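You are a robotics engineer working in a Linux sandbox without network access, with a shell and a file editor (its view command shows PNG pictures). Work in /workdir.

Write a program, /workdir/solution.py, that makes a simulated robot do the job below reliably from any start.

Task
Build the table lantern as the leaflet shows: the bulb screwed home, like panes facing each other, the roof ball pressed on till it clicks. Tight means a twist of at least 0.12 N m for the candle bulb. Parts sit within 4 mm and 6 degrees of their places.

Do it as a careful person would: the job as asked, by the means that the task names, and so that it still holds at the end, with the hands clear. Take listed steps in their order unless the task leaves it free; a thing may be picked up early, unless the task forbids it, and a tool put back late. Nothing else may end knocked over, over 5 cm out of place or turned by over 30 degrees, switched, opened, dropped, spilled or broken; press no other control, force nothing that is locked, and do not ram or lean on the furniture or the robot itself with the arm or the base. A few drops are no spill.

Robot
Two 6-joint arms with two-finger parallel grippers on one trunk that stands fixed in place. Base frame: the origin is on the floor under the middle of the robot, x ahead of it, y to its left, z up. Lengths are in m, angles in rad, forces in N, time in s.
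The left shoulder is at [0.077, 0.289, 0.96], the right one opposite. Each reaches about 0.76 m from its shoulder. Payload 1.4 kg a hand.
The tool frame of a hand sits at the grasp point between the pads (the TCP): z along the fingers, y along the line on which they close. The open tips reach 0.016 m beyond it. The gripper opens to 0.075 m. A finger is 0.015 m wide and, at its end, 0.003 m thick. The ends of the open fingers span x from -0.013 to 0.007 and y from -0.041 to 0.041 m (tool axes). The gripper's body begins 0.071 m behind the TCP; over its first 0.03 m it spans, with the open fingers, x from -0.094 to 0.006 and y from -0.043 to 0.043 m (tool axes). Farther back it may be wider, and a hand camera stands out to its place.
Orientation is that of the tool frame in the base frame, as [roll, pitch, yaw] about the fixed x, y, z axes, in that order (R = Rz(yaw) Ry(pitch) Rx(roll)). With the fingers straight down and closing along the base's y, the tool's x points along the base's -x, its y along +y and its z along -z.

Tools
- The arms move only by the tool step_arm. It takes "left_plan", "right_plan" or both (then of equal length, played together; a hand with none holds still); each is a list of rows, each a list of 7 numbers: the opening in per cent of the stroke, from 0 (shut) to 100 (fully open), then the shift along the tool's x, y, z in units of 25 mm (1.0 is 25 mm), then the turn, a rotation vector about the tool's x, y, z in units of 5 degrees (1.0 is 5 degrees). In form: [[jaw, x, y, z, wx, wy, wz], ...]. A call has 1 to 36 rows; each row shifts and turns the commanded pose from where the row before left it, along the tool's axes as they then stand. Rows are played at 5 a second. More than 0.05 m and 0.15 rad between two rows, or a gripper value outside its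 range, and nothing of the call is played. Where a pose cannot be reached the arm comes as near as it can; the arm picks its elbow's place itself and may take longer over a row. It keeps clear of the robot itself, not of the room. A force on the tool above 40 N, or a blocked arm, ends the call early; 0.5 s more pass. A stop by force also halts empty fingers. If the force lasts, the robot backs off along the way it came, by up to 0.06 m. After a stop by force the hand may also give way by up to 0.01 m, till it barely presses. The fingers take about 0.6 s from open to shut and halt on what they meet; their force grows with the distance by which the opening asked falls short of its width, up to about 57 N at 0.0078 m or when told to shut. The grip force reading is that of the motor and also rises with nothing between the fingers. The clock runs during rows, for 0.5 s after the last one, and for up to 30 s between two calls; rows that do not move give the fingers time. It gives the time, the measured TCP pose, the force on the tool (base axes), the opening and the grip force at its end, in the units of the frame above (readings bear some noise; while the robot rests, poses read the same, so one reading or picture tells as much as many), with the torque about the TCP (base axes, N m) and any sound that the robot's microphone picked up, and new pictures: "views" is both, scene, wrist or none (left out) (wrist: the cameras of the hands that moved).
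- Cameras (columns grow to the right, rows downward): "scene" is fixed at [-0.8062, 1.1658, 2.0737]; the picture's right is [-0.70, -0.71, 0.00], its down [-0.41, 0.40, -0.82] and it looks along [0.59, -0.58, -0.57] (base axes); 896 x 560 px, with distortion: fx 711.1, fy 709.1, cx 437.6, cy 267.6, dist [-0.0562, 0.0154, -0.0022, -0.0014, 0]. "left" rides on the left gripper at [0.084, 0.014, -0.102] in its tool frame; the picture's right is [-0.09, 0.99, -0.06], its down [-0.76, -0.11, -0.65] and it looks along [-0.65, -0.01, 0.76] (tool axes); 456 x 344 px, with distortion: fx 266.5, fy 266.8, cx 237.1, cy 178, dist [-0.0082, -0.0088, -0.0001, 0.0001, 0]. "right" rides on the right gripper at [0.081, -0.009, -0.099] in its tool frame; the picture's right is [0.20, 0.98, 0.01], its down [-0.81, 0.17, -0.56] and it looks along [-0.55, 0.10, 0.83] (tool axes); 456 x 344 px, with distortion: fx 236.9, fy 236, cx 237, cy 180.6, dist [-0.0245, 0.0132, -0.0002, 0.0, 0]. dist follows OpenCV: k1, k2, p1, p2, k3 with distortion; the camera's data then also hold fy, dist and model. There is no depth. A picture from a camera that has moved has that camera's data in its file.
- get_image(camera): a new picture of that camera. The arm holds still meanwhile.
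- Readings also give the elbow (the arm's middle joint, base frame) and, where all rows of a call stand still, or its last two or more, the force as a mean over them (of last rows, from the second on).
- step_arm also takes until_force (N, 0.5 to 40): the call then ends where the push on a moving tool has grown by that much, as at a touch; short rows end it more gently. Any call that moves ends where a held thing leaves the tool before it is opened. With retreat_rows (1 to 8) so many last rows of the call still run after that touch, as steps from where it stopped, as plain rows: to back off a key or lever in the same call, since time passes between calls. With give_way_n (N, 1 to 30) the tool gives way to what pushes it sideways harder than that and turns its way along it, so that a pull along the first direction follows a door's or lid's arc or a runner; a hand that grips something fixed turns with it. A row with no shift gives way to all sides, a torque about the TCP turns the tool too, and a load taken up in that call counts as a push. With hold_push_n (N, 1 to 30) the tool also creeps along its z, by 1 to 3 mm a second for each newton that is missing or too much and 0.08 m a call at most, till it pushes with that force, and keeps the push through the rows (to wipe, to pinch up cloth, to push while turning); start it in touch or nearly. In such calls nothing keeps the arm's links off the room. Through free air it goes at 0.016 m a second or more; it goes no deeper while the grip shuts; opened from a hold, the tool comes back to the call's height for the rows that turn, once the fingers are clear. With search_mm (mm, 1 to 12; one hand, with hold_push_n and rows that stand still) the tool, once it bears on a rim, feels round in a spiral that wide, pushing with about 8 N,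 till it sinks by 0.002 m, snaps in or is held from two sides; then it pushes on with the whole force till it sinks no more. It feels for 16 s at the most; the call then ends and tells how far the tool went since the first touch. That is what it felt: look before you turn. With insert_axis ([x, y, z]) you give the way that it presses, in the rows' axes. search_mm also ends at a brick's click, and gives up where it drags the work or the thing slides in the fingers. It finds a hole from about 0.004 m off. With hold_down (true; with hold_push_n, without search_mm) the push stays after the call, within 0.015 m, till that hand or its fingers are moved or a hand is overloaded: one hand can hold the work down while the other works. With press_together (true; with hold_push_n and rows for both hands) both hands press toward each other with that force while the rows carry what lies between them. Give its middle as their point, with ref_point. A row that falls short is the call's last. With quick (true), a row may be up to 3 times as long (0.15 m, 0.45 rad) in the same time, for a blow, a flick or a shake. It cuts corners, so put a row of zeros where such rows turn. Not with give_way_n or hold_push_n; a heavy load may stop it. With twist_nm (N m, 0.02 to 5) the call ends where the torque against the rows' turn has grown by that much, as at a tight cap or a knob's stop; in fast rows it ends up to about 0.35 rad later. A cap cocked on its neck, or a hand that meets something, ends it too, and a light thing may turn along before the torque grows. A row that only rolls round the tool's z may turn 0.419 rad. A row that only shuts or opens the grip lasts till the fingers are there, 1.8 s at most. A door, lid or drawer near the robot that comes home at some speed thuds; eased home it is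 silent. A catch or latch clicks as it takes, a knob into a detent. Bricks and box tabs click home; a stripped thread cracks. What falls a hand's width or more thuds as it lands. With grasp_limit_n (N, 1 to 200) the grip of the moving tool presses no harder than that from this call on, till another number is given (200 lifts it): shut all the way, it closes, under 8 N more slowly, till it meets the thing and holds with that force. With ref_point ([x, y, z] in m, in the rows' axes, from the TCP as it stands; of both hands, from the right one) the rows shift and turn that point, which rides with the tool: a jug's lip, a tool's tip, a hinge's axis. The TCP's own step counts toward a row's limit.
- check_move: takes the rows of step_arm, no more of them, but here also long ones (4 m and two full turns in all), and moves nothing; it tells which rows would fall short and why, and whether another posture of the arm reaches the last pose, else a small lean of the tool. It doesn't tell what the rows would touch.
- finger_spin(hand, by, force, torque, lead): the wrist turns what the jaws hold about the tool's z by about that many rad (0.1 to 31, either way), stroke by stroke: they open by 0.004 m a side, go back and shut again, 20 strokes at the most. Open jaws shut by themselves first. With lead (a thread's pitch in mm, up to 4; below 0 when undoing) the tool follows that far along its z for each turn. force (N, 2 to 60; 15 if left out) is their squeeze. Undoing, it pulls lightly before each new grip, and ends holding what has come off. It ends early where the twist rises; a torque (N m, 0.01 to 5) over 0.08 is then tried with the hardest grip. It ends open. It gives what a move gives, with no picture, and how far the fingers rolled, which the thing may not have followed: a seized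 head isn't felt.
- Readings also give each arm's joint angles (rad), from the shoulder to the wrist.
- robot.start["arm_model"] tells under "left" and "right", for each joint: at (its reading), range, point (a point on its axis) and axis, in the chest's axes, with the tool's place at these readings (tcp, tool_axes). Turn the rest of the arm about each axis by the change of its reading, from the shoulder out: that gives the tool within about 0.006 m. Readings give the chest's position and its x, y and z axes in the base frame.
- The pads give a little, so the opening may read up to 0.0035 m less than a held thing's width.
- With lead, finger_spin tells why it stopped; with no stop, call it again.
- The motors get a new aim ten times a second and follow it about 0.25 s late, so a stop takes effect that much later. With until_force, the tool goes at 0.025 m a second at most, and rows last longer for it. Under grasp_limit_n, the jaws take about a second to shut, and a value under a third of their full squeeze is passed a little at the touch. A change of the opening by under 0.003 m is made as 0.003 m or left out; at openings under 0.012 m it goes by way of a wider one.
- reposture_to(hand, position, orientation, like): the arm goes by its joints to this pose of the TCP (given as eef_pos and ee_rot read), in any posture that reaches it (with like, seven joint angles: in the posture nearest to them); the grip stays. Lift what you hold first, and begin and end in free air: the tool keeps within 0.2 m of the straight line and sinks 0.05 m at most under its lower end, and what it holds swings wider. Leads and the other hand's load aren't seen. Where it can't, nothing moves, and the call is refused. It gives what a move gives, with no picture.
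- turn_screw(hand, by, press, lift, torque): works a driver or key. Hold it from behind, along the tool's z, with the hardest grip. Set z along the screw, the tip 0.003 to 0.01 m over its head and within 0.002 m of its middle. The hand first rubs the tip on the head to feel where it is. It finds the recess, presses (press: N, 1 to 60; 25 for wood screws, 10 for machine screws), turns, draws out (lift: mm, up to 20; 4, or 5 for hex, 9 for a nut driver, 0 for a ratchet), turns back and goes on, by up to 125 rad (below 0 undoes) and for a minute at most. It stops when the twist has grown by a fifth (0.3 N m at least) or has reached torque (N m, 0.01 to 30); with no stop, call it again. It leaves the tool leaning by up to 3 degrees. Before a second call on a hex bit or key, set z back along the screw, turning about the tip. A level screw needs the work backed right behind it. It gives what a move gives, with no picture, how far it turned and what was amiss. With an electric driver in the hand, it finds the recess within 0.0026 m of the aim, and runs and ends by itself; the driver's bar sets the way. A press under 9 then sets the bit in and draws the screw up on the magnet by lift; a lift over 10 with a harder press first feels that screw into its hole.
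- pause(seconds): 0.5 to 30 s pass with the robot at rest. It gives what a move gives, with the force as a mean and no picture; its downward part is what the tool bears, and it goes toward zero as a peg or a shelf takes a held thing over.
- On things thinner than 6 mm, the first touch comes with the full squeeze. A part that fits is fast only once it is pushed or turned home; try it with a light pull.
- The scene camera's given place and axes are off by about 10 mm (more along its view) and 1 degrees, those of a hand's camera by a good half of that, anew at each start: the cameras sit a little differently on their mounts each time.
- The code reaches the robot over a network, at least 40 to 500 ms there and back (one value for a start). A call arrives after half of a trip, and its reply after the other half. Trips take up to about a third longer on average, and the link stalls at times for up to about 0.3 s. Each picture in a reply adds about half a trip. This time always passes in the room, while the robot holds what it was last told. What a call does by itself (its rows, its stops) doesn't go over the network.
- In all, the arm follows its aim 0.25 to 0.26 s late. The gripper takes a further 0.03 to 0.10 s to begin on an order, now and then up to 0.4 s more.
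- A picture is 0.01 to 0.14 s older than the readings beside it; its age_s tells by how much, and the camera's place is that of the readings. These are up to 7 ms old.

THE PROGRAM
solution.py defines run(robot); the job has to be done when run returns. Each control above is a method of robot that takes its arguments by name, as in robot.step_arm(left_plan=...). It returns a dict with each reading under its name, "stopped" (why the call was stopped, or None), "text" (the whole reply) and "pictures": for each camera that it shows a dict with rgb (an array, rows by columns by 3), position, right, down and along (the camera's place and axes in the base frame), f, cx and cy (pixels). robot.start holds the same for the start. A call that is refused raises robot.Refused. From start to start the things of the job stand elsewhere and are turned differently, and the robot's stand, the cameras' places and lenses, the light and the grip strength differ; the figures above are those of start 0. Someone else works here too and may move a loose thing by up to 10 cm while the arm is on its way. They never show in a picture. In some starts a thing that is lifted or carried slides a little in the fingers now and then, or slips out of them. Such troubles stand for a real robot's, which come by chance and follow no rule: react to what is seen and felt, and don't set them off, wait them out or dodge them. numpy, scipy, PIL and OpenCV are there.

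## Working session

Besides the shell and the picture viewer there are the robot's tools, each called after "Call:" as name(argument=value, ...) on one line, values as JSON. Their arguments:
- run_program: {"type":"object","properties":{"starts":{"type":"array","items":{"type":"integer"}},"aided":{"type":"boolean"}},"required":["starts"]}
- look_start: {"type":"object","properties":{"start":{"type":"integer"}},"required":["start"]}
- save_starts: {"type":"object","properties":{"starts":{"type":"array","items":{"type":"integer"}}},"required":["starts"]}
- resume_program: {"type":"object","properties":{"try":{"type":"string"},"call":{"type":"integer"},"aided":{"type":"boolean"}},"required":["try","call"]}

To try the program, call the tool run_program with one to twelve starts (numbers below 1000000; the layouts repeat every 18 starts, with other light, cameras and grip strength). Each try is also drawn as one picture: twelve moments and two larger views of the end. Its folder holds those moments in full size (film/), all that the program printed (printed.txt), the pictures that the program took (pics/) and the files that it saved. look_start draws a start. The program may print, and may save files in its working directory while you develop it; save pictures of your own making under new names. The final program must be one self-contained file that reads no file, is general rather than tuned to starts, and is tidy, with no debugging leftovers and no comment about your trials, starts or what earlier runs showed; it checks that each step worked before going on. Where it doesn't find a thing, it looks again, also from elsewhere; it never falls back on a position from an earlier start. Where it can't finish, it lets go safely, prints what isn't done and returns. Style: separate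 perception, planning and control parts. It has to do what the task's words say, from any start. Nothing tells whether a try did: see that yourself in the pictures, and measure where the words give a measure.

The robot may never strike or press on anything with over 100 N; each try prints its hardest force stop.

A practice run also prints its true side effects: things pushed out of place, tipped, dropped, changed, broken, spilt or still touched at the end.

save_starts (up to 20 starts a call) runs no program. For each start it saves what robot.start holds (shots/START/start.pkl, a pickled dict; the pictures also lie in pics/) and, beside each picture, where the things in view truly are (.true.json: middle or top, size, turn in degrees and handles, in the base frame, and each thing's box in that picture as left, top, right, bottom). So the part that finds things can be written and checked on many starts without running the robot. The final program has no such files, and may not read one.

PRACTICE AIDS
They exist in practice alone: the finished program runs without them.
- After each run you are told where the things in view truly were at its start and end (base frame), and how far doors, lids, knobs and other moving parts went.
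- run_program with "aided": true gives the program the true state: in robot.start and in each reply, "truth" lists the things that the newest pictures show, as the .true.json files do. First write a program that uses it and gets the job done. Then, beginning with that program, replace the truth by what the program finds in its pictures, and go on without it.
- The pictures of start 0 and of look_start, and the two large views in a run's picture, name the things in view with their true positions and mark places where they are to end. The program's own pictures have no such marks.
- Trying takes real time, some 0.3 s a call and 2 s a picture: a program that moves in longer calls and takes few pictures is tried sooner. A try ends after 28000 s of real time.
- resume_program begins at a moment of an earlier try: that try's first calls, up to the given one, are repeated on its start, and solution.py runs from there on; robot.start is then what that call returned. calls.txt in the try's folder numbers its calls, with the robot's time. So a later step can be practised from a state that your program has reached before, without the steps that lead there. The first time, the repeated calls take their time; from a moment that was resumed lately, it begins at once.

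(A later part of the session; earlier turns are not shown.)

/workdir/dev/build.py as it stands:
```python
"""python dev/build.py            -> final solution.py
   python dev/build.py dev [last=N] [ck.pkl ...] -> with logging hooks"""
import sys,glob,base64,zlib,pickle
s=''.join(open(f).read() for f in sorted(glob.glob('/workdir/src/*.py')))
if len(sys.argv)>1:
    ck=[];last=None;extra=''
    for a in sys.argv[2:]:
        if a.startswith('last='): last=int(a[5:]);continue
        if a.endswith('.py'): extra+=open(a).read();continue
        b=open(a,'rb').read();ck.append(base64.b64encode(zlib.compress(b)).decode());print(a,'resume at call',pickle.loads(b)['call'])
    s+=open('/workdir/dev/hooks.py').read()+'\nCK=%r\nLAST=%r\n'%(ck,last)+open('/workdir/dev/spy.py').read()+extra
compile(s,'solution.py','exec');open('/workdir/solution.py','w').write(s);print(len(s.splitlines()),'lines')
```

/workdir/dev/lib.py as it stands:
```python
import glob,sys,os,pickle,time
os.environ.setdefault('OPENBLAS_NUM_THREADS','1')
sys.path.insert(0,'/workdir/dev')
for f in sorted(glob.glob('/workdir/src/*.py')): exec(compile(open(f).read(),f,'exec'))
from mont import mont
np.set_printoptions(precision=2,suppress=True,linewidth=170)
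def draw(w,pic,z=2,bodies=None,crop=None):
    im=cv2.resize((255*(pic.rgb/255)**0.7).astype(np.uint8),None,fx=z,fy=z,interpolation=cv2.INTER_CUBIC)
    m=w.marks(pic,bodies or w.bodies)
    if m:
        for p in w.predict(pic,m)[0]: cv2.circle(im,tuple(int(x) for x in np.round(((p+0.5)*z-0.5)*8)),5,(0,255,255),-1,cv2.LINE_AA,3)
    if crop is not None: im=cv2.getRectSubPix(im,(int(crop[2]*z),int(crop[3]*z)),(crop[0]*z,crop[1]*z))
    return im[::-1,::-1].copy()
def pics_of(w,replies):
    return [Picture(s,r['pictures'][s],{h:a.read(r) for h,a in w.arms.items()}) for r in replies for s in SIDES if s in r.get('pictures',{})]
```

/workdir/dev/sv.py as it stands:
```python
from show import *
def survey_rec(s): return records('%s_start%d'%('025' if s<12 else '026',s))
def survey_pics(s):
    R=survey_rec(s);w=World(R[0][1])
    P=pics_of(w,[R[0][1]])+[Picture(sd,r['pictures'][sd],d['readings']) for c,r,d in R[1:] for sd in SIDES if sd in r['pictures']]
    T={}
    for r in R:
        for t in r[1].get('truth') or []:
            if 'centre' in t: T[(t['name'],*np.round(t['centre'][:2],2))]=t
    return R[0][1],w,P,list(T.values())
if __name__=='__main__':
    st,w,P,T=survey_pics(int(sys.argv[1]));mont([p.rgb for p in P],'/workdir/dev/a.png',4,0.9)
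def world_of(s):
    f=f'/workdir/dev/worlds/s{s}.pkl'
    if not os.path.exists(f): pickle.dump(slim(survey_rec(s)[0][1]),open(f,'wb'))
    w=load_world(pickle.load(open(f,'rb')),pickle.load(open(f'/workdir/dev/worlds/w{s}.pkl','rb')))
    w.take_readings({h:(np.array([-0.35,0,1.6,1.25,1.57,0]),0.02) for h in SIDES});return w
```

View /workdir/dev/a.png

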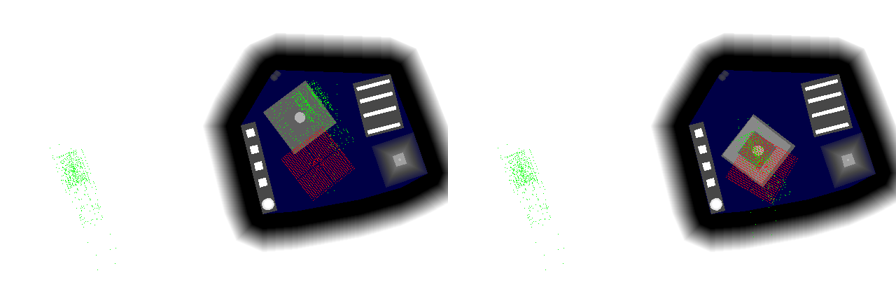

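```bash
cd /workdir; ls; ls src; wc -l src/*
```

```text
dev
pics
runs
shots
solution.py
src
src_028
src_029
src_030
src_032
start0
00_geometry.py
10_shapes.py
20_perception.py
25_search.py
30_planning.py
40_control.py
45_handling.py
50_job.py
   214 src/00_geometry.py
   254 src/10_shapes.py
   441 src/20_perception.py
   421 src/25_search.py
   549 src/30_planning.py
   153 src/40_control.py
   426 src/45_handling.py
   174 src/50_job.py
  2632 total
```

```bash
cd /workdir; cat src/40_control.py src/45_handling.py
```

```text
# ==================================================================================================
# Control
# ==================================================================================================

class Drive:
    """Moves the arms. Aims lead the wanted joint angles by the lag that friction and loads cause."""

    LAG = np.array([3, 8, 5, 3, 4, 4]) * 1e-3
    STIFFNESS = np.array([80, 80, 80, 12, 10, 10])
    PARKED = np.array([-0.35, 0, 1.6, 1.25, 1.57, 0])

    def __init__(self, robot, world):
        self.robot, self.world, self.reply = robot, world, robot.start
        self.aims = {side: arm.joints for side, arm in world.arms.items()}
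        self.jaws = {side: arm.width for side, arm in world.arms.items()}
        self.drift = {side: np.zeros(6) for side in SIDES}
        self.loads = {side: 0.0 for side in SIDES}
        self.clicked = False

    def take(self, reply):
        self.reply = reply
        self.clicked |= bool(re.search("heard:.*(click|snap)", reply["text"]))
        self.world.take_readings({side: arm.read(reply) for side, arm in self.world.arms.items()})

    def picture(self, side):
        return Picture(side, self.robot.get_image(camera=side)["pictures"][side], self.world.readings)

    def tool(self, side):
        return self.world.pose(self.world.arms[side].hand)

    def posture(self, side, pose):
        arm = self.world.arms[side]
        return arm.kinematics.inverse(pose @ invert(arm.hand.local))

    def reaches(self, side, pose):
        return self.world.arms[side].room(self.posture(side, pose)) > -0.02

    def bias(self, side, joints, push=0.0):
        """How far the aim has to lie beyond a posture to bear the load and to push down."""
        kinematics = self.world.arms[side].kinematics
        levers = kinematics.jacobian(joints, kinematics.forward(joints)[:3, 3])[2]
        return self.drift[side] + levers * (self.loads[side] - push) / self.STIFFNESS

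    def lead(self, side):
        joints = self.world.arms[side].joints
        return self.aims[side] - self.bias(side, joints) - joints

    def send(self, side, aims, first_jaws=None, **options):
        """Plays joint aims as rows, the first half with first_jaws; tells whether all were played."""
        arm = self.world.arms[side]
        if not np.isfinite(aims).all():
            raise Setback("the %s arm is at the end of its reach" % side)
        aims = arm.kinematics.in_rows(self.aims[side], aims)
        jaws = np.full(len(aims), self.jaws[side], float)
        if first_jaws is not None:
            jaws[:len(aims) // 2] = first_jaws
        for chunk in np.array_split(np.arange(len(aims)), (len(aims) - 1) // 36 + 1):
            steps = arm.kinematics.steps(np.r_[[self.aims[side]], aims[chunk]])
            rows = np.c_[np.clip(100 * jaws[chunk] / STROKE, 0, 100), steps / spread(25, 25, 5, 5)].tolist()
            self.take(self.robot.step_arm(**{side + "_plan": rows}, **options))
            self.aims[side] = aims[chunk[-1]]
            if self.reply["stopped"] or "out of reach" in self.reply["text"]:
                self.aims[side], self.drift[side] = arm.joints, np.zeros(6)
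                return False
        return True

    def follow(self, side, way, **options):
        """Moves through true joint angles, one row each."""
        arm = self.world.arms[side]
        last, lead, aims = arm.joints, self.lead(side), []
        for reading in map(arm.reading_for, way):
            move = reading - last
            wanted = np.sign(move) * self.LAG
            rate = np.where((wanted - lead) * move > 0, self.LAG / 0.8e-3, 0.5)
            lead = lead + np.clip(wanted - lead, -rate * abs(move), rate * abs(move))
            aims.append(reading + lead + self.bias(side, reading))
            last = reading
        aims[:0] = np.linspace(self.aims[side], aims[0], 5 if len(aims) < 3 else 3)[1:-1]
        return self.send(side, np.array(aims + aims[-1:]), **options)

    def glide(self, side, goal, speed=0.06, **options):
        """Moves the tool in a straight line."""
        way = self.posture(side, straight(self.tool(side), goal, speed / 5, 0.08))
        if not self.reaches(side, goal) or not np.isfinite(way).all():
            raise Setback("the %s arm is at the end of its reach" % side)
        return self.follow(side, way, **options)

    def settle(self, side, goal, tolerance):
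        """Glides to a pose, again and again till the tool is near enough."""
        for _ in range(4):
            if distance(self.tool(side), goal) > tolerance and self.reaches(side, goal):
                self.glide(side, goal)

    def travel(self, side, goal, opening=SHUT):
        """Moves the tool to a pose by a free way; empty jaws take on the opening meanwhile."""
        arm, space = self.world.arms[side], Space(self.world, side, opening=opening)
        waypoints = np.array(space.route(arm.true_joints(), self.posture(side, goal)))
        way = []
        for start, end in zip(waypoints, waypoints[1:]):
            count = int(max(joint_distance(start, end) / 0.018, abs(end - start).max() / 0.06)) + 3
            while True:
                shares = (1 - np.cos(np.linspace(0, np.pi, count))) / 4 + np.linspace(0, 0.5, count)
                leg = start + np.outer(shares, end - start)
                if (norm(arm.kinematics.steps(leg).reshape(-1, 2, 3), axis=2) < (0.033, 0.11)).all():
                    break
                count += 2
            way += list(leg[1:])
        first_jaws = self.jaws[side]
        if not self.world.held_by(side):
            self.jaws[side] = opening
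        if not self.follow(side, way, first_jaws=first_jaws):
            raise Setback("the %s arm was stopped on its way: %s" % (side, self.reply["stopped"]))
        self.note_drift(side, arm.reading_for(way[-1]) - arm.joints)

    def note_drift(self, side, miss):
        """Learns from a miss in free air: slowly where friction may explain it, else at once."""
        self.drift[side] = self.drift[side] + miss - 0.75 * np.clip(miss, -0.025, 0.025)

    def hoist(self, side, goal):
        """Lifts the tool to a pose, allowing for more weight as long as it stays below."""
        for _ in range(4):
            self.glide(side, goal, 0.04)
            short = (goal - self.tool(side))[2, 3]
            if short < 4 * MM:
                return
            self.loads[side] += min(150 * short, 1.5)

    def park(self, side):
        """Gets an arm out of the other's way, unless it bears something heavy."""
        arm = self.world.arms[side]
        if joint_distance(arm.true_joints(), self.PARKED) > 0.04 and self.loads[side] < 7:
            self.travel(side, arm.kinematics.forward(self.PARKED))

    def push(self, side, force):
        """Pushes straight down from where the tool is; with no force, the arm relaxes there."""
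        joints = self.world.arms[side].joints
        for share in (1, 0) if force else (0,):
            aim = joints + self.bias(side, joints, share * force)
            ramp = np.linspace(self.aims[side], aim, int(joint_distance(self.aims[side], aim) / 0.008) + 4)
            if not self.send(side, np.r_[ramp[1:], [aim] * (1 + 2 * share)]):
                break

    def bear(self, side, load):
        """Takes up a weight, or gives it up."""
        self.loads[side] = load
        self.push(side, 0)

    def set_jaws(self, side, width, force=200):
        self.jaws[side] = width
        self.send(side, np.array([self.aims[side]] * 3), grasp_limit_n=force)
        return self.world.arms[side].width


class Lookout:
    """Carries the hand cameras to where they see what is needed."""

    # For the left hand, mirrored for the right: x, y, z, heading and tilt in degrees.
    OVERVIEWS = [(0.28, 0.12, 1.03, -40, 10), (0.30, 0.02, 0.98, 10, 0), (0.28, 0.2, 1.03, -20, 10),
                 (0.22, 0.36, 0.99, -20, 10), (0.40, 0.3, 1.0, -70, 0), (0.40, 0.34, 1.03, -100, -35)]
    FURTHER_VIEWS = [(0.3, 0.14, 0.99, -25, 0), (0.4, 0.07, 0.98, -50, 10), (0.47, 0.12, 0.98, -10, 22),
                     (0.44, 0.22, 0.97, -85, 0), (0.42, 0.3, 0.99, 0, 8)]

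    def __init__(self, drive):
        self.drive, self.world = drive, drive.world

    def look(self, side, *focus):
        """Takes a picture into the estimate; tells which of the things in focus aren't there."""
        self.picture = self.drive.picture(side)
        matches = observe(self.world, self.picture, focus)
        return [body for body in focus if missing(body, matches[body])]

    def sweep(self, views):
        """Pictures of the bench from above, by both hands in turn."""
        series = []
        for side, sign in zip(SIDES, (1, -1)):
            arm = self.world.arms[side]
            self.drive.park(other_side(side))
            for number, (x, y, z, heading, tilt) in enumerate(views):
                view = shift(x, sign * y, z) @ attitude(sign * heading * DEG, tilt * DEG)
                view = eased(arm, view, view, 12 * DEG)
                if Space(self.world, side).clearance(self.drive.posture(side, view)[None]) > 0.01:
                    self.drive.travel(side, view)
                    self.look(side)
                    series.append((number, side, self.picture))
            self.drive.park(side)
        return [picture for _, _, picture in sorted(series)]

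    def aim(self, side, points, elevation, near, unlike=(), sinking=0.0):
        """Brings a camera to bear on some points; tells whether that was possible."""
        view = plan_view(self.world, side, points, elevation, unlike, near, sinking)
        if view is not None:
            self.drive.travel(side, view)
        return view is not None

    def eye(self, side):
        return self.world.pose(self.world.arms[side].camera)[:3, 3]

    def free_sides(self, body):
        """The empty hands, beginning with the one nearer to a thing."""
        order = np.argsort(arm_distances(self.world, self.world.pose(body)))
        return [SIDES[i] for i in order if not self.world.held_by(SIDES[i])]

    def close_ups(self, body, radius, near):
        """Pictures from several sides of the table around where a thing was last seen."""
        x, y, _ = self.world.pose(body)[:3, 3]
        ring = (shift(x, y, self.world.table_height(x, y) + 0.01) @ ALL_ROUND[::3] @ shift(radius))[:, :3, 3]
        pictures, eyes = [], []
        for side in self.free_sides(body):
            if len(pictures) < 3:
                self.drive.park(other_side(side))
                for elevation in (55, 55, 85)[len(pictures):]:
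                    if self.aim(side, ring, elevation * DEG, near, eyes):
                        self.look(side)
                        pictures.append(self.picture)
                        eyes.append(self.eye(side))
        return pictures

    def examine(self, ball):
        """Sees from close by which way the ball points."""
        for _ in range(2):
            ball.lost = True
            search = Search(self.world, self.close_ups(ball, 0.015, 0.17))
            poses, clear = search.ball_places(ball) if search.pictures else ([], False)
            if clear and search.choose(ball, poses, ROLLING, 0.56):
                return
            self.find(ball)
        raise Setback("it is not clear which way the ball points")

    def examine_held(self, ball):
        """Sees by both cameras whether the ball has swivelled between the pads."""
        search = Search(self.world, [self.drive.picture(side) for side in SIDES])
        if search.fit([ball], least=0.7).share < 0.7:
            x, y = grid(*[np.arange(-40, 50, 20) * DEG] * 2)
            middle = shift(z=BALL_MIDDLE * self.world.scale)
            poses = invert(ball.grasp.pose) @ middle @ turn("x", x) @ turn("y", y) @ invert(middle)
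            search.choose(ball, poses, 2 * sliding(ball), 0.65)

    def find(self, body):
        """Looks for a thing: close by at first, then all over the bench."""
        body.lost, pictures = True, []
        for views in (None, self.OVERVIEWS, self.FURTHER_VIEWS):
            pictures += self.sweep(views) if views else self.close_ups(body, 0.08, 0.28)
            if pictures and locate(Search(self.world, pictures), body):
                return self.world.note_ground(body)
        raise Setback("the %s was not found" % body.kind)

    def survey(self):
        """Finds the kit on the bench."""
        search = Search(self.world, [])
        for views in (self.OVERVIEWS, self.FURTHER_VIEWS):
            search.pictures[:0] = self.sweep(views)
            blank = self.world.snapshot()
            for picture in search.each(search.pictures[:4]):
                self.world.try_fit(picture, self.world.arms[picture.side].fingers)
            if find_large_things(search):
                refine_kit(search)
                if locate(search, self.world.one("ball")):
                    self.world.note_ground(self.world.one("ball"))
                return
            self.world.restore(blank)
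        raise Setback("not all of the kit was found")

    def inspect(self, post):
        """Looks at a post from more sides till it is clear which faces have its grooves."""
        world, eyes = self.world, []
        faces = apply(QUARTER_TURNS, [(POST_HALF, 0, z) for z in (60, 90, 120)]) * world.scale
        for side in np.repeat(self.free_sides(post), 2):
            certainty, pose = groove_certainty(post), world.pose(post)
            if certainty.min() > 2 or world.holder(post):
                break
            self.drive.park(other_side(side))
            known_side = apply(pose, np.eye(3))[certainty.argmax()]
            points = apply(pose, np.concatenate(faces[certainty.argmin()::2]))
            if self.aim(side, points, 25 * DEG, 0.17, [known_side] * 2 + eyes[-1:]):
                self.look(side)
                eyes.append(self.eye(side))
        turn_to_grooves(world, post)


class Handling:
    """Takes parts up, carries them and sets them in their seats."""

    PRESS = 30              # N
    TWIST = 0.2             # N m, safely above what counts as tight
    PLAY = {"bulb": (5, 9), "ball": (5, 9), "pane": (6, 5)}     # mm and degrees, in the seat
    WEIGHTS = {"plinth": 9.0, "frame": 1.0, "roof": 1.0}        # N at the nominal size

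    def __init__(self, lookout):
        self.lookout, self.drive, self.world = lookout, lookout.drive, lookout.world

    def reach_around(self, body, side, grasp):
        """Brings the open fingers around a part, making sure on the way that it is still there."""
        world, drive, arm = self.world, self.drive, self.world.arms[side]

        def aim():
            return pose_to_grasp(world, body) @ grasp.pose

        def entry():
            """The aim, centred on the part even if that leans."""
            return pose_to_grasp(world, body, grasp.pose) @ grasp.pose

        drive.park(other_side(side))
        planned = entry()
        drive.travel(side, standoff(arm, planned, grasp.depth), grasp.width + JAW_GAP)
        gone = self.lookout.look(side, body)
        if gone or body not in world.placed() or distance(entry(), planned) > 0.014:
            body.lost = bool(gone)
            raise Setback("the %s is no longer where it was" % body.kind)
        drive.settle(side, standoff(arm, entry(), grasp.depth), 3.5 * MM)
        clear = drive.tool(side)
        try:
            drive.glide(side, entry())
            self.lookout.look(side, body)
            if distance(drive.tool(side), entry()) > 0.012 + grasp.depth / 4:
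                raise Setback("the fingers do not get around the %s" % body.kind)
            drive.settle(side, shift(z=-2 * MM * (body.kind == "ball")) @ aim(), 1.3 * MM)
        except Setback:
            drive.glide(side, clear)
            self.unsettle(body)
            raise

    def back_off(self, side, width, depth):
        """Opens the jaws and draws them clear of a part."""
        self.drive.set_jaws(side, width + 0.012)
        clear = standoff(self.world.arms[side], self.drive.tool(side), depth)
        self.drive.glide(side, clear)
        self.drive.settle(side, clear, 6 * MM)

    def grip(self, body, side, grasp):
        self.reach_around(body, side, grasp)
        width = self.drive.set_jaws(side, 0, 15 if body.kind == "bulb" else 200)
        if not max(grasp.width - 5 * MM, 0.6 * MM) < width < grasp.width + 2.5 * MM:
            self.back_off(side, max(width, grasp.width), grasp.depth)
            body.lost = True
            raise Setback("the jaws shut to %.1f mm on the %s" % (width / MM, body.kind))

    def pick(self, body, side, grasp):
        world, drive, arm = self.world, self.drive, self.world.arms[side]
        self.grip(body, side, grasp)
        offset = to_vector(invert(drive.tool(side)) @ pose_to_grasp(world, body) @ grasp.pose)
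        body.origin, body.grasp = Seat(body.parent, body.local, body.depth, 0), grasp._replace(width=arm.width)
        world.put(body, arm.hand, from_vector(offset * (1, 0, 1, 0, 1, 0)) @ invert(grasp.pose), sliding(body))
        drive.bear(side, sum(self.WEIGHTS.get(part.kind, 0.2) for part in world.family(body)) * (world.scale / MM) ** 3)
        lift = shift(z=body.depth * world.scale + LIFT)
        drive.hoist(side, eased(arm, lift @ drive.tool(side), lift @ world.pose(body), SLOT_PLAY))
        self.unsettle(body.origin.parent)
        self.check_hold(body)

    def unsettle(self, body):
        """After a touch, the thing that a body stands in may have shifted on the table."""
        for thing in body.chain():
            if self.world.lies_loose(thing):
                self.world.loosen(thing, spread(1.5, 0, 0, 1))

    def feel_hold(self, body):
        """Makes sure by the jaws' opening that a part is still between them."""
        world, side = self.world, self.world.holder(body)
        if world.arms[side].width < 0.45 * body.grasp.width:
            self.drive.bear(side, 0)
            world.hand_over(body, world.table)
            for seat in filter(None, (body.goal, body.origin)):
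                if distance_across(world.pose(body), world.pose_on(seat.parent, seat.local)) < 0.02:
                    world.put(body, seat.parent, seat.local, np.zeros(6))
                    body.depth = seat.depth
            body.lost = True
            raise Setback("the %s slipped out of the fingers" % body.kind)

    def check_hold(self, body):
        """Sees how a part now lies in the fingers."""
        self.feel_hold(body)
        self.world.loosen(body, sliding(body) / 2)
        self.lookout.look(self.world.holder(body), body)

    def place(self, body, seat, whim):
        """Carries a held part to a seat and lowers it all the way in."""
        world, drive, side = self.world, self.drive, self.world.holder(body)
        mouth, eyes, body.goal = seat.depth * world.scale, [side], seat

        def part_at(height):
            return shift(*height * world.pose(seat.parent)[:3, 2]) @ world.pose_on(seat.parent, seat.local)

        def move_to(height, speed=0.04):
            drive.glide(side, part_at(height) @ invert(body.local), speed)
            self.feel_hold(body)

        def is_below(height):
            return (world.pose(body) - part_at(height))[2, 3] < 0

        def sink_to(height, tolerance, speed):
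            for beyond in (4 * MM, 9 * MM):
                if not is_below(height + tolerance):
                    move_to(height - beyond, speed)
            return is_below(height + tolerance)

        drive.park(other_side(side))
        drive.travel(side, part_at(mouth + HOVER) @ invert(body.local))
        self.check_hold(body)
        if not seat.depth:
            drive.settle(side, part_at(HOVER) @ invert(body.local), 6 * MM)
        elif self.watch(other_side(side), body, part_at(mouth), mouth, whim):
            eyes.append(other_side(side))
        matters = seat.parent.chain() if seat.depth else set(world.bodies) - set(world.family(body))
        if any(thing.lost for thing in matters):
            raise Setback("something has been moved where the %s is to go" % body.kind)
        try:
            self.check_grooves(body)
            if seat.depth:
                self.thread(body, lambda height: part_at(mouth + height), eyes)
            self.check_grooves(body)
            if mouth > 0.05:
                entered = sink_to(mouth - 0.022, 6 * MM, 0.04) and self.wiggle(body, part_at(mouth - 0.026))
                if not (entered and sink_to(0.018, 6 * MM, 0.04)):
                    raise Setback("the %s jams on its way in" % body.kind)
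            for cameras in (eyes[:1], eyes):
                sink_to(0, 1.5 * MM, 0.025)
                world.loosen(body, sliding(body) * len(cameras) / 2)
                for eye in cameras:
                    self.lookout.look(eye, body)
                centred = not seat.depth or distance_across(world.pose(body), part_at(0)) < (5 + whim / 2) * MM
                if centred and is_below(harmless_drop(mouth) + whim * MM / 2):
                    return
            raise Setback("the %s does not go all the way down" % body.kind)
        except Setback:
            if world.holder(body):
                drive.hoist(side, part_at(mouth + HOVER) @ invert(body.local))
                world.loosen(body, sliding(body))
            raise
        finally:
            self.unsettle(seat.parent)

    def wiggle(self, pane, pose):
        """Swivels a pane a little, so that an edge that rides on a post's face drops into the groove."""
        side, swings = self.world.holder(pane), 5 * DEG * np.sin(np.linspace(0, 2 * np.pi, 17))
        return self.drive.follow(side, self.drive.posture(side, pose @ turn("z", swings) @ invert(pane.local)))

    def check_grooves(self, body):
        if body.kind == "post" and turn_to_grooves(self.world, body):
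            raise Setback("the post's grooves face another way")

    def watch(self, side, body, mouth, sinking, whim):
        """Has the free hand's camera look at where a part is to go in."""
        points, elevation = {"pane": ([(42, 0, 3), (-42, 0, 3), (0, 0, 20)], 25),
                             "frame": (np.c_[CORNERS * 64, [8] * 4], 10),
                             "roof": (np.c_[CORNERS * 64, [8] * 4], 10),
                             "ball": ([(0, 0, 2), (0, 0, 10)], 15)}.get(body.kind, ([(0, 0, 3), (0, 0, 10)], 30))
        points = np.concatenate(apply(np.array([mouth, self.world.pose(body)]), np.array(points) * self.world.scale))
        if not self.lookout.aim(side, points, (elevation + 10 * np.sin(whim)) * DEG, 0.19 + 0.02 * (whim % 3),
                                [self.lookout.eye(other_side(side))], sinking + HOVER):
            return False
        self.lookout.look(side, body)
        if body.kind == "ball":
            self.lookout.examine_held(body)
        return True

    def thread(self, body, part_at, eyes):
        """Gets a part into the mouth of its seat.

        Friction lets the arm repeat a stroke well only if every joint moves in it, so the stroke has
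        a slight spin. It is first rehearsed in the air, seen by the cameras and corrected; where it
        then lands on the rim, the next one is trimmed by the miss.
        """
        world, drive, side = self.world, self.drive, self.world.holder(body)
        arm, run_up, sink = world.arms[side], HOVER - 6 * MM, 6 * MM
        play = {"bulb": 1.8, "ball": 1.0}.get(body.kind, 0.5) * MM

        def way(spin, heights, offset):
            poses = [offset @ part_at(height) @ from_vector(np.r_[0, 0, 0, spin * height / run_up])
                     for height in heights]
            return np.array([arm.reading_for(joints) for joints in drive.posture(side, poses @ invert(body.local))])

        def liveliness(spin):
            start, end = way(spin, [run_up, 0], shift(z=sink))
            in_range = arm.kinematics.room(start) > 0.01
            return np.nan_to_num(min((abs(end - start) / drive.LAG).min(), 4.5)) - 10 * norm(spin) + 9 * in_range

        def stroke(bottom, offset):
            aims = way(spin, np.arange(run_up, bottom - MM, -2 * MM), offset) + lead
            drive.send(side, np.r_[np.linspace(drive.aims[side], aims[0], 5)[1:], aims, aims[-1:]])
            self.feel_hold(body)

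        spin = max(np.array(grid(*[np.linspace(-0.04, 0.04, 5)] * 3)).T, key=liveliness)
        start, end = way(spin, [run_up, 0], shift())
        lead = np.sign(end - start) * drive.LAG + drive.bias(side, arm.joints)
        trim = np.zeros(2)
        for attempt in range(9):
            aside = play * np.sqrt(max(attempt - 1, 0)) * turn("z", 2.4 * attempt)[:2, 0]
            stroke(0, shift(*aside + trim, sink))
            for eye in eyes:
                self.lookout.look(eye, body)
            lead += (way(spin, [0], shift(*aside + trim, sink))[0] - arm.joints) * max(0.8 / (attempt + 1), 0.3)
            stroke(-sink, shift(*aside + trim))
            *miss, height = (world.pose(body) - part_at(0))[:3, 3]
            if height < -0.55 * sink:
                return
            trim += 0.65 * np.clip(aside - miss, -3 * MM, 3 * MM)
            world.loosen(body, sliding(body) / 3)
            self.unsettle(world.one("plinth"))
        raise Setback("the %s does not go in" % body.kind)

    def release(self, body, seat):
        """Lets go of a part in its seat; tells whether the cameras then see it sit there."""
        world, drive, side = self.world, self.drive, self.world.holder(body)
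        drive.bear(side, 0)
        world.hand_over(body, seat.parent)
        body.depth = seat.depth
        if seat.parent is world.table:
            world.put(body, world.table, shift(*(body.local - seat.local)[:2, 3]) @ seat.local, ON_TABLE / 2)
        else:
            world.loosen(body, spread(1, 1, 1, 1))
        self.back_off(side, body.grasp.width, body.grasp.depth)
        return self.sits(body, seat, [side, other_side(side)] if seat.depth else [side])

    def sits(self, body, seat, eyes):
        body.lost = all([self.lookout.look(eye, body) for eye in eyes])
        error = invert(self.world.pose_on(seat.parent, seat.local)) @ self.world.pose(body)
        gap, lean = self.PLAY.get(body.kind, (3.5, 3)) if seat.depth else (25, 30)
        return not body.lost and norm(error[:3, 3]) < gap * MM and lean_of(error) < lean * DEG

    def abandon(self, body):
        """Lowers a part where it was taken from, till it rests there, and lets go."""
        world, drive, side = self.world, self.drive, self.world.holder(body)
        home = world.pose_on(body.origin.parent, body.origin.local) @ invert(body.local)
        above = shift(z=body.origin.depth * world.scale + LIFT) @ home
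        drive.travel(side, eased(world.arms[side], above, above @ body.local, 2 * SLOT_PLAY))
        drive.glide(side, home, 0.025)
        self.release(body, body.origin)

    def press_home(self, body, whim):
        """Takes hold of a seated part from above and presses it down."""
        plan = plan_press(self.world, body, whim)
        self.grip(body, plan.side, plan.grasp)
        self.drive.push(plan.side, self.PRESS + 2 * min(whim, 3))
        self.back_off(plan.side, plan.grasp.width, plan.grasp.depth)
        self.unsettle(body)
        self.world.loosen(body, spread(1, 2, 1, 1))
        self.lookout.look(plan.side, body)

    def screw_home(self, bulb, whim):
        """Turns the bulb, stroke by stroke, till it twice withstands the twist."""
        world, drive, plinth = self.world, self.drive, bulb.parent
        side, (first, last) = plan_strokes(world, bulb, whim)
        width, stops = 2 * BULB_RADIUS * world.scale, 0

        def grip_at(heading):
            waist = world.pose_on(plinth, shift(z=BULB_TIGHT + BULB_WAIST + 1))[:3, 3]
            return shift(*waist) @ attitude(heading, 0)

        def stroke(start, end):
            """Tells how firmly the bulb resisted: 1 if it stopped the hand, 2 if the plinth turned along."""
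            drive.settle(side, grip_at(start), 2.5 * MM)
            gripped, yaw = drive.set_jaws(side, 0, 13) > 0.8 * width, yaw_of(world.pose(plinth))
            drive.glide(side, grip_at(end), twist_nm=self.TWIST)
            stopped = "torque" in (drive.reply["stopped"] or "")
            drive.set_jaws(side, width + 0.014)
            drive.glide(side, grip_at(first))
            self.unsettle(bulb)
            self.lookout.look(side, plinth)
            return gripped * (2 if wrap(yaw - yaw_of(world.pose(plinth))) > 5 * DEG else stopped)

        grasp = Grasp(invert(pose_to_grasp(world, bulb)) @ grip_at(first), width, BULB_GRIP_DEPTH, 0)
        self.reach_around(bulb, side, grasp)
        for _ in range(int(24 / (first - last))):
            resistance = stroke(first, last)
            stops = stops + resistance if resistance else 0
            if stops >= 2:
                break
        self.back_off(side, width, grasp.depth)
        world.put(bulb, plinth, shift(z=BULB_TIGHT + 1), spread(0.5, 3, 1, 0))
        bulb.lost = bool(self.lookout.look(side, bulb))
        if stops < 2:
            raise Setback("the bulb turns without getting tight")
        if bulb.local[2, 3] > BULB_TIGHT + 3.5:
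            drive.glide(side, grip_at(first))
            drive.glide(side, grip_at(last))
            stroke(last, first)
            self.back_off(side, width, grasp.depth)
            raise Setback("the bulb stuck before it was home and has been turned back")
```

```bash
cd /workdir; cat src/50_job.py
```

```text
# ==================================================================================================
# The job
# ==================================================================================================

class Job:
    """The leaflet's steps. Each begins from the present state, so it can be taken up again."""

    ATTEMPTS = 10

    def __init__(self, robot):
        self.robot, self.world = robot, World(robot.start)
        self.drive = Drive(robot, self.world)
        self.lookout = Lookout(self.drive)
        self.handling = Handling(self.lookout)
        self.attempt = 0
        lay_out_kit(self.world)

    def steps(self):
        yield "finding the kit", self.lookout.survey
        yield "setting the plinth within reach", self.set_plinth
        yield "screwing the bulb home", self.fit_bulb
        for number in range(1, 5):
            yield "post %d" % number, self.fit_post
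        for colour, number in itertools.product(("amber", "green"), (1, 2)):
            yield "%s pane %d" % (colour, number), functools.partial(self.fit_next, "pane", colour)
        yield "the top frame", functools.partial(self.fit_next, "frame")
        yield "the roof", functools.partial(self.fit_next, "roof")
        yield "pressing the roof ball on", self.fit_ball

    def run(self):
        steps = list(self.steps())
        while steps and self.persist(*steps[0]):
            steps.pop(0)
        self.persist("clearing the hands", self.clear_hands)
        print("Not done: " + ", ".join(name for name, _ in steps) if steps else "The lantern is built.")

    def persist(self, name, step):
        for self.attempt in range(self.ATTEMPTS):
            try:
                step()
                return True
            except (Setback, self.robot.Refused) as setback:
                print("%s: %s" % (name, setback))
        return False

    def held(self):
        return [body for body in self.world.bodies if body.in_kit and self.world.holder(body)]

    def take_stock(self):
        """Makes sure of what the hands hold, and finds what has gone missing."""
        world, frame = self.world, self.world.one("frame")
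        for body in self.held():
            self.handling.feel_hold(body)
        for side in SIDES:
            if self.attempt % 3 == 2 and not world.held_by(side):
                self.drive.park(side)
        for body in sorted(world.bodies, key=lambda body: sum(link.depth > 0 for link in body.chain())):
            if body.lost and world.table in body.chain():
                self.lookout.find(body)
            if body.kind == "post" and not body.seated:
                turn_to_grooves(world, body)
        if frame.parent is world.table and frame.local[2, 3] > PLINTH_TOP * world.scale / 2:
            world.hand_over(frame, world.one("plinth"))

    def put_away(self, body):
        self.bring(body, rests_for(self.world, body) + [body.origin._replace(cost=2)])

    def bring(self, body, goals, press=False):
        """Moves a part to one of the goal seats, putting it down on the way where it needs a new grasp."""
        for other in set(self.held()) - {body}:
            self.put_away(other)
        for _ in range(8):
            if body.kind == "ball" and body.parent is self.world.table:
                self.lookout.examine(body)
            plan = plan_transfer(self.world, body, goals, self.attempt / 2)
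            if not self.world.holder(body):
                self.handling.pick(body, plan.side, plan.grasp)
                continue
            arrived = any(plan.seat is goal for goal in goals)
            self.handling.place(body, plan.seat, self.attempt)
            pressed = press and arrived and lean_of(self.drive.tool(plan.side)) > np.pi - STEEP
            if pressed:
                self.drive.push(plan.side, self.handling.PRESS)
            if self.handling.release(body, plan.seat) and arrived:
                body.fast = pressed
                return plan.seat
            if arrived or body.lost:
                break
        raise Setback("the %s does not sit where it should" % body.kind)

    def set_plinth(self):
        """Sets the plinth where both arms can work on the whole lantern, clearing that place first."""
        world, plinth, frame = self.world, self.world.one("plinth"), self.world.one("frame")
        self.take_stock()
        if not plinth.seated or frame.parent is plinth and self.attempt % 3 == 2:
            site, in_the_way = plan_site(world, self.attempt / 3)
            for body in sorted(in_the_way, key=lambda body: not world.holder(body)):
                on_plinth = [Seat(plinth, pose, 0, 0) for pose in QUARTER_TURNS @ shift(z=PLINTH_TOP)]
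                self.bring(body, spare_places(world, body, site) or on_plinth * (body is frame))
            self.bring(plinth, table_seats(world, plinth, [site], [0]))
            plinth.seated = True
        if frame.parent is not world.table:
            self.bring(frame, spare_places(world, frame))
        ball = world.one("ball")
        if world.holder(ball) or not stays_in_reach(world, ball, [ball.local])[0]:
            seats = spare_places(world, ball)
            seats = list(itertools.compress(seats, stays_in_reach(world, ball, [seat.local for seat in seats])))
            if np.isfinite(cheapest(plan_transfers(world, ball, seats)).cost):
                self.bring(ball, seats)

    def fit_next(self, kind, colour=None):
        """Sets the next part of a kind in its seat."""
        self.take_stock()
        bodies = [body for body in self.world.all(kind) if body.colour == colour and not body.seated]
        bodies = [body for body in bodies if "rack" not in body.parent.kind] or bodies
        body, favourite = next_part(self.world, bodies) if len(bodies) > 1 else (bodies[0], None)
        goals = [seat._replace(cost=float(favourite is not None and not np.allclose(seat.local, favourite.local)))
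                 for seat in final_seats(self.world, body)]
        if self.world.holder(body) and self.attempt % 3 == 2:
            self.put_away(body)
        seat = self.bring(body, goals, press=kind == "post")
        if kind not in ROUND_KINDS:
            self.world.put(body, seat.parent, seat.local, spread(0.6, 0.3, 0.3, 0.7))
        body.seated = True

    def fit_bulb(self):
        bulb = self.world.one("bulb")
        self.take_stock()
        if not bulb.seated:
            self.fit_next("bulb")
        self.handling.screw_home(bulb, self.attempt)

    def fit_post(self):
        posts = self.world.all("post")
        self.take_stock()
        if all(post.seated == post.fast for post in posts):
            for post in posts:
                if not post.seated:
                    self.lookout.inspect(post)
            self.fit_next("post")
        for post in posts:
            if post.seated and not post.fast:
                self.handling.press_home(post, self.attempt)
                post.fast = post.local[2, 3] < POST_SEAT + 2 + self.attempt / 2
                if not post.fast:
                    raise Setback("the post still stands proud")

    def fit_ball(self):
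        ball = self.world.one("ball")
        self.take_stock()
        if not ball.seated:
            self.drive.clicked = False
            self.fit_next("ball")
        if not self.drive.clicked:
            self.handling.press_home(ball, self.attempt)
        if not self.drive.clicked:
            raise Setback("the ball did not click")

    def clear_hands(self):
        """Puts down whatever is still held and parks both arms."""
        for body in self.held():
            self.handling.feel_hold(body)
            if self.attempt < self.ATTEMPTS - 3:
                self.put_away(body)
            else:
                self.handling.abandon(body)
        for side in SIDES:
            self.drive.park(side)


def run(robot):
    Job(robot).run()
```

```bash
cd /workdir; python dev/build.py dev; cd dev; (timeout 500 python dry.py 3 9 > /tmp/d1.txt 2>&1 &) ; timeout 500 python dry.py 12 17 > /tmp/d2.txt 2>&1; sleep 20; tail -n 15 /tmp/d1.txt | cut -c1-200; tail -n 15 /tmp/d2.txt | cut -c1-200
```

```text
2743 lines
    elif self.watch(other_side(side), body, part_at(mouth), mouth, whim):
         ~~~~~~~~~~^^^^^^^^^^^^^^^^^^^^^^^^^^^^^^^^^^^^^^^^^^^^^^^^^^^^^
  File "/workdir/dev/dry.py", line 37, in watch
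    r=_watch(self,*a)
  File "/workdir/src/45_handling.py", line 301, in watch
    self.lookout.examine_held(body)
    ~~~~~~~~~~~~~~~~~~~~~~~~~^^^^^^
  File "/workdir/src/45_handling.py", line 80, in examine_held
    search = Search(self.world, [self.drive.picture(side) for side in SIDES])
                                 ~~~~~~~~~~~~~~~~~~^^^^^^
  File "/workdir/src/40_control.py", line 28, in picture
    return Picture(side, self.robot.get_image(camera=side)["pictures"][side], self.world.readings)
                         ^^^^^^^^^^^^^^^^^^^^
AttributeError: 'Mock' object has no attribute 'get_image'
9 43s sim 1398 calls 457 frL35>pl plR30>ta frR30>ta buL1(36)>pl i12 i15 poL22(29)>pl poL22(33)>pl poL37(29)>pl poL0 poL45(36)>pl poL0 paL23(29)>pl paR37(26)>pl paR30(26)>pl paR45(26)>pl frR25(29)>pl r
    elif self.watch(other_side(side), body, part_at(mouth), mouth, whim):
         ~~~~~~~~~~^^^^^^^^^^^^^^^^^^^^^^^^^^^^^^^^^^^^^^^^^^^^^^^^^^^^^
  File "/workdir/dev/dry.py", line 37, in watch
    r=_watch(self,*a)
  File "/workdir/src/45_handling.py", line 301, in watch
    self.lookout.examine_held(body)
    ~~~~~~~~~~~~~~~~~~~~~~~~~^^^^^^
  File "/workdir/src/45_handling.py", line 80, in examine_held
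    search = Search(self.world, [self.drive.picture(side) for side in SIDES])
                                 ~~~~~~~~~~~~~~~~~~^^^^^^
  File "/workdir/src/40_control.py", line 28, in picture
    return Picture(side, self.robot.get_image(camera=side)["pictures"][side], self.world.readings)
                         ^^^^^^^^^^^^^^^^^^^^
AttributeError: 'Mock' object has no attribute 'get_image'
17 26s sim 1318 calls 440 frL25>pl plL30>ta frL35>ta buL0(36)>pl i13 poL15(33)>pl poL22(26)>pl poL30(33)>pl poL0 poL52(BLIND)>pl poL7 paL15(29)>pl paL45(29)>pl paR45(26)>pl paR45(29)>pl frR40(26)>pl r
```

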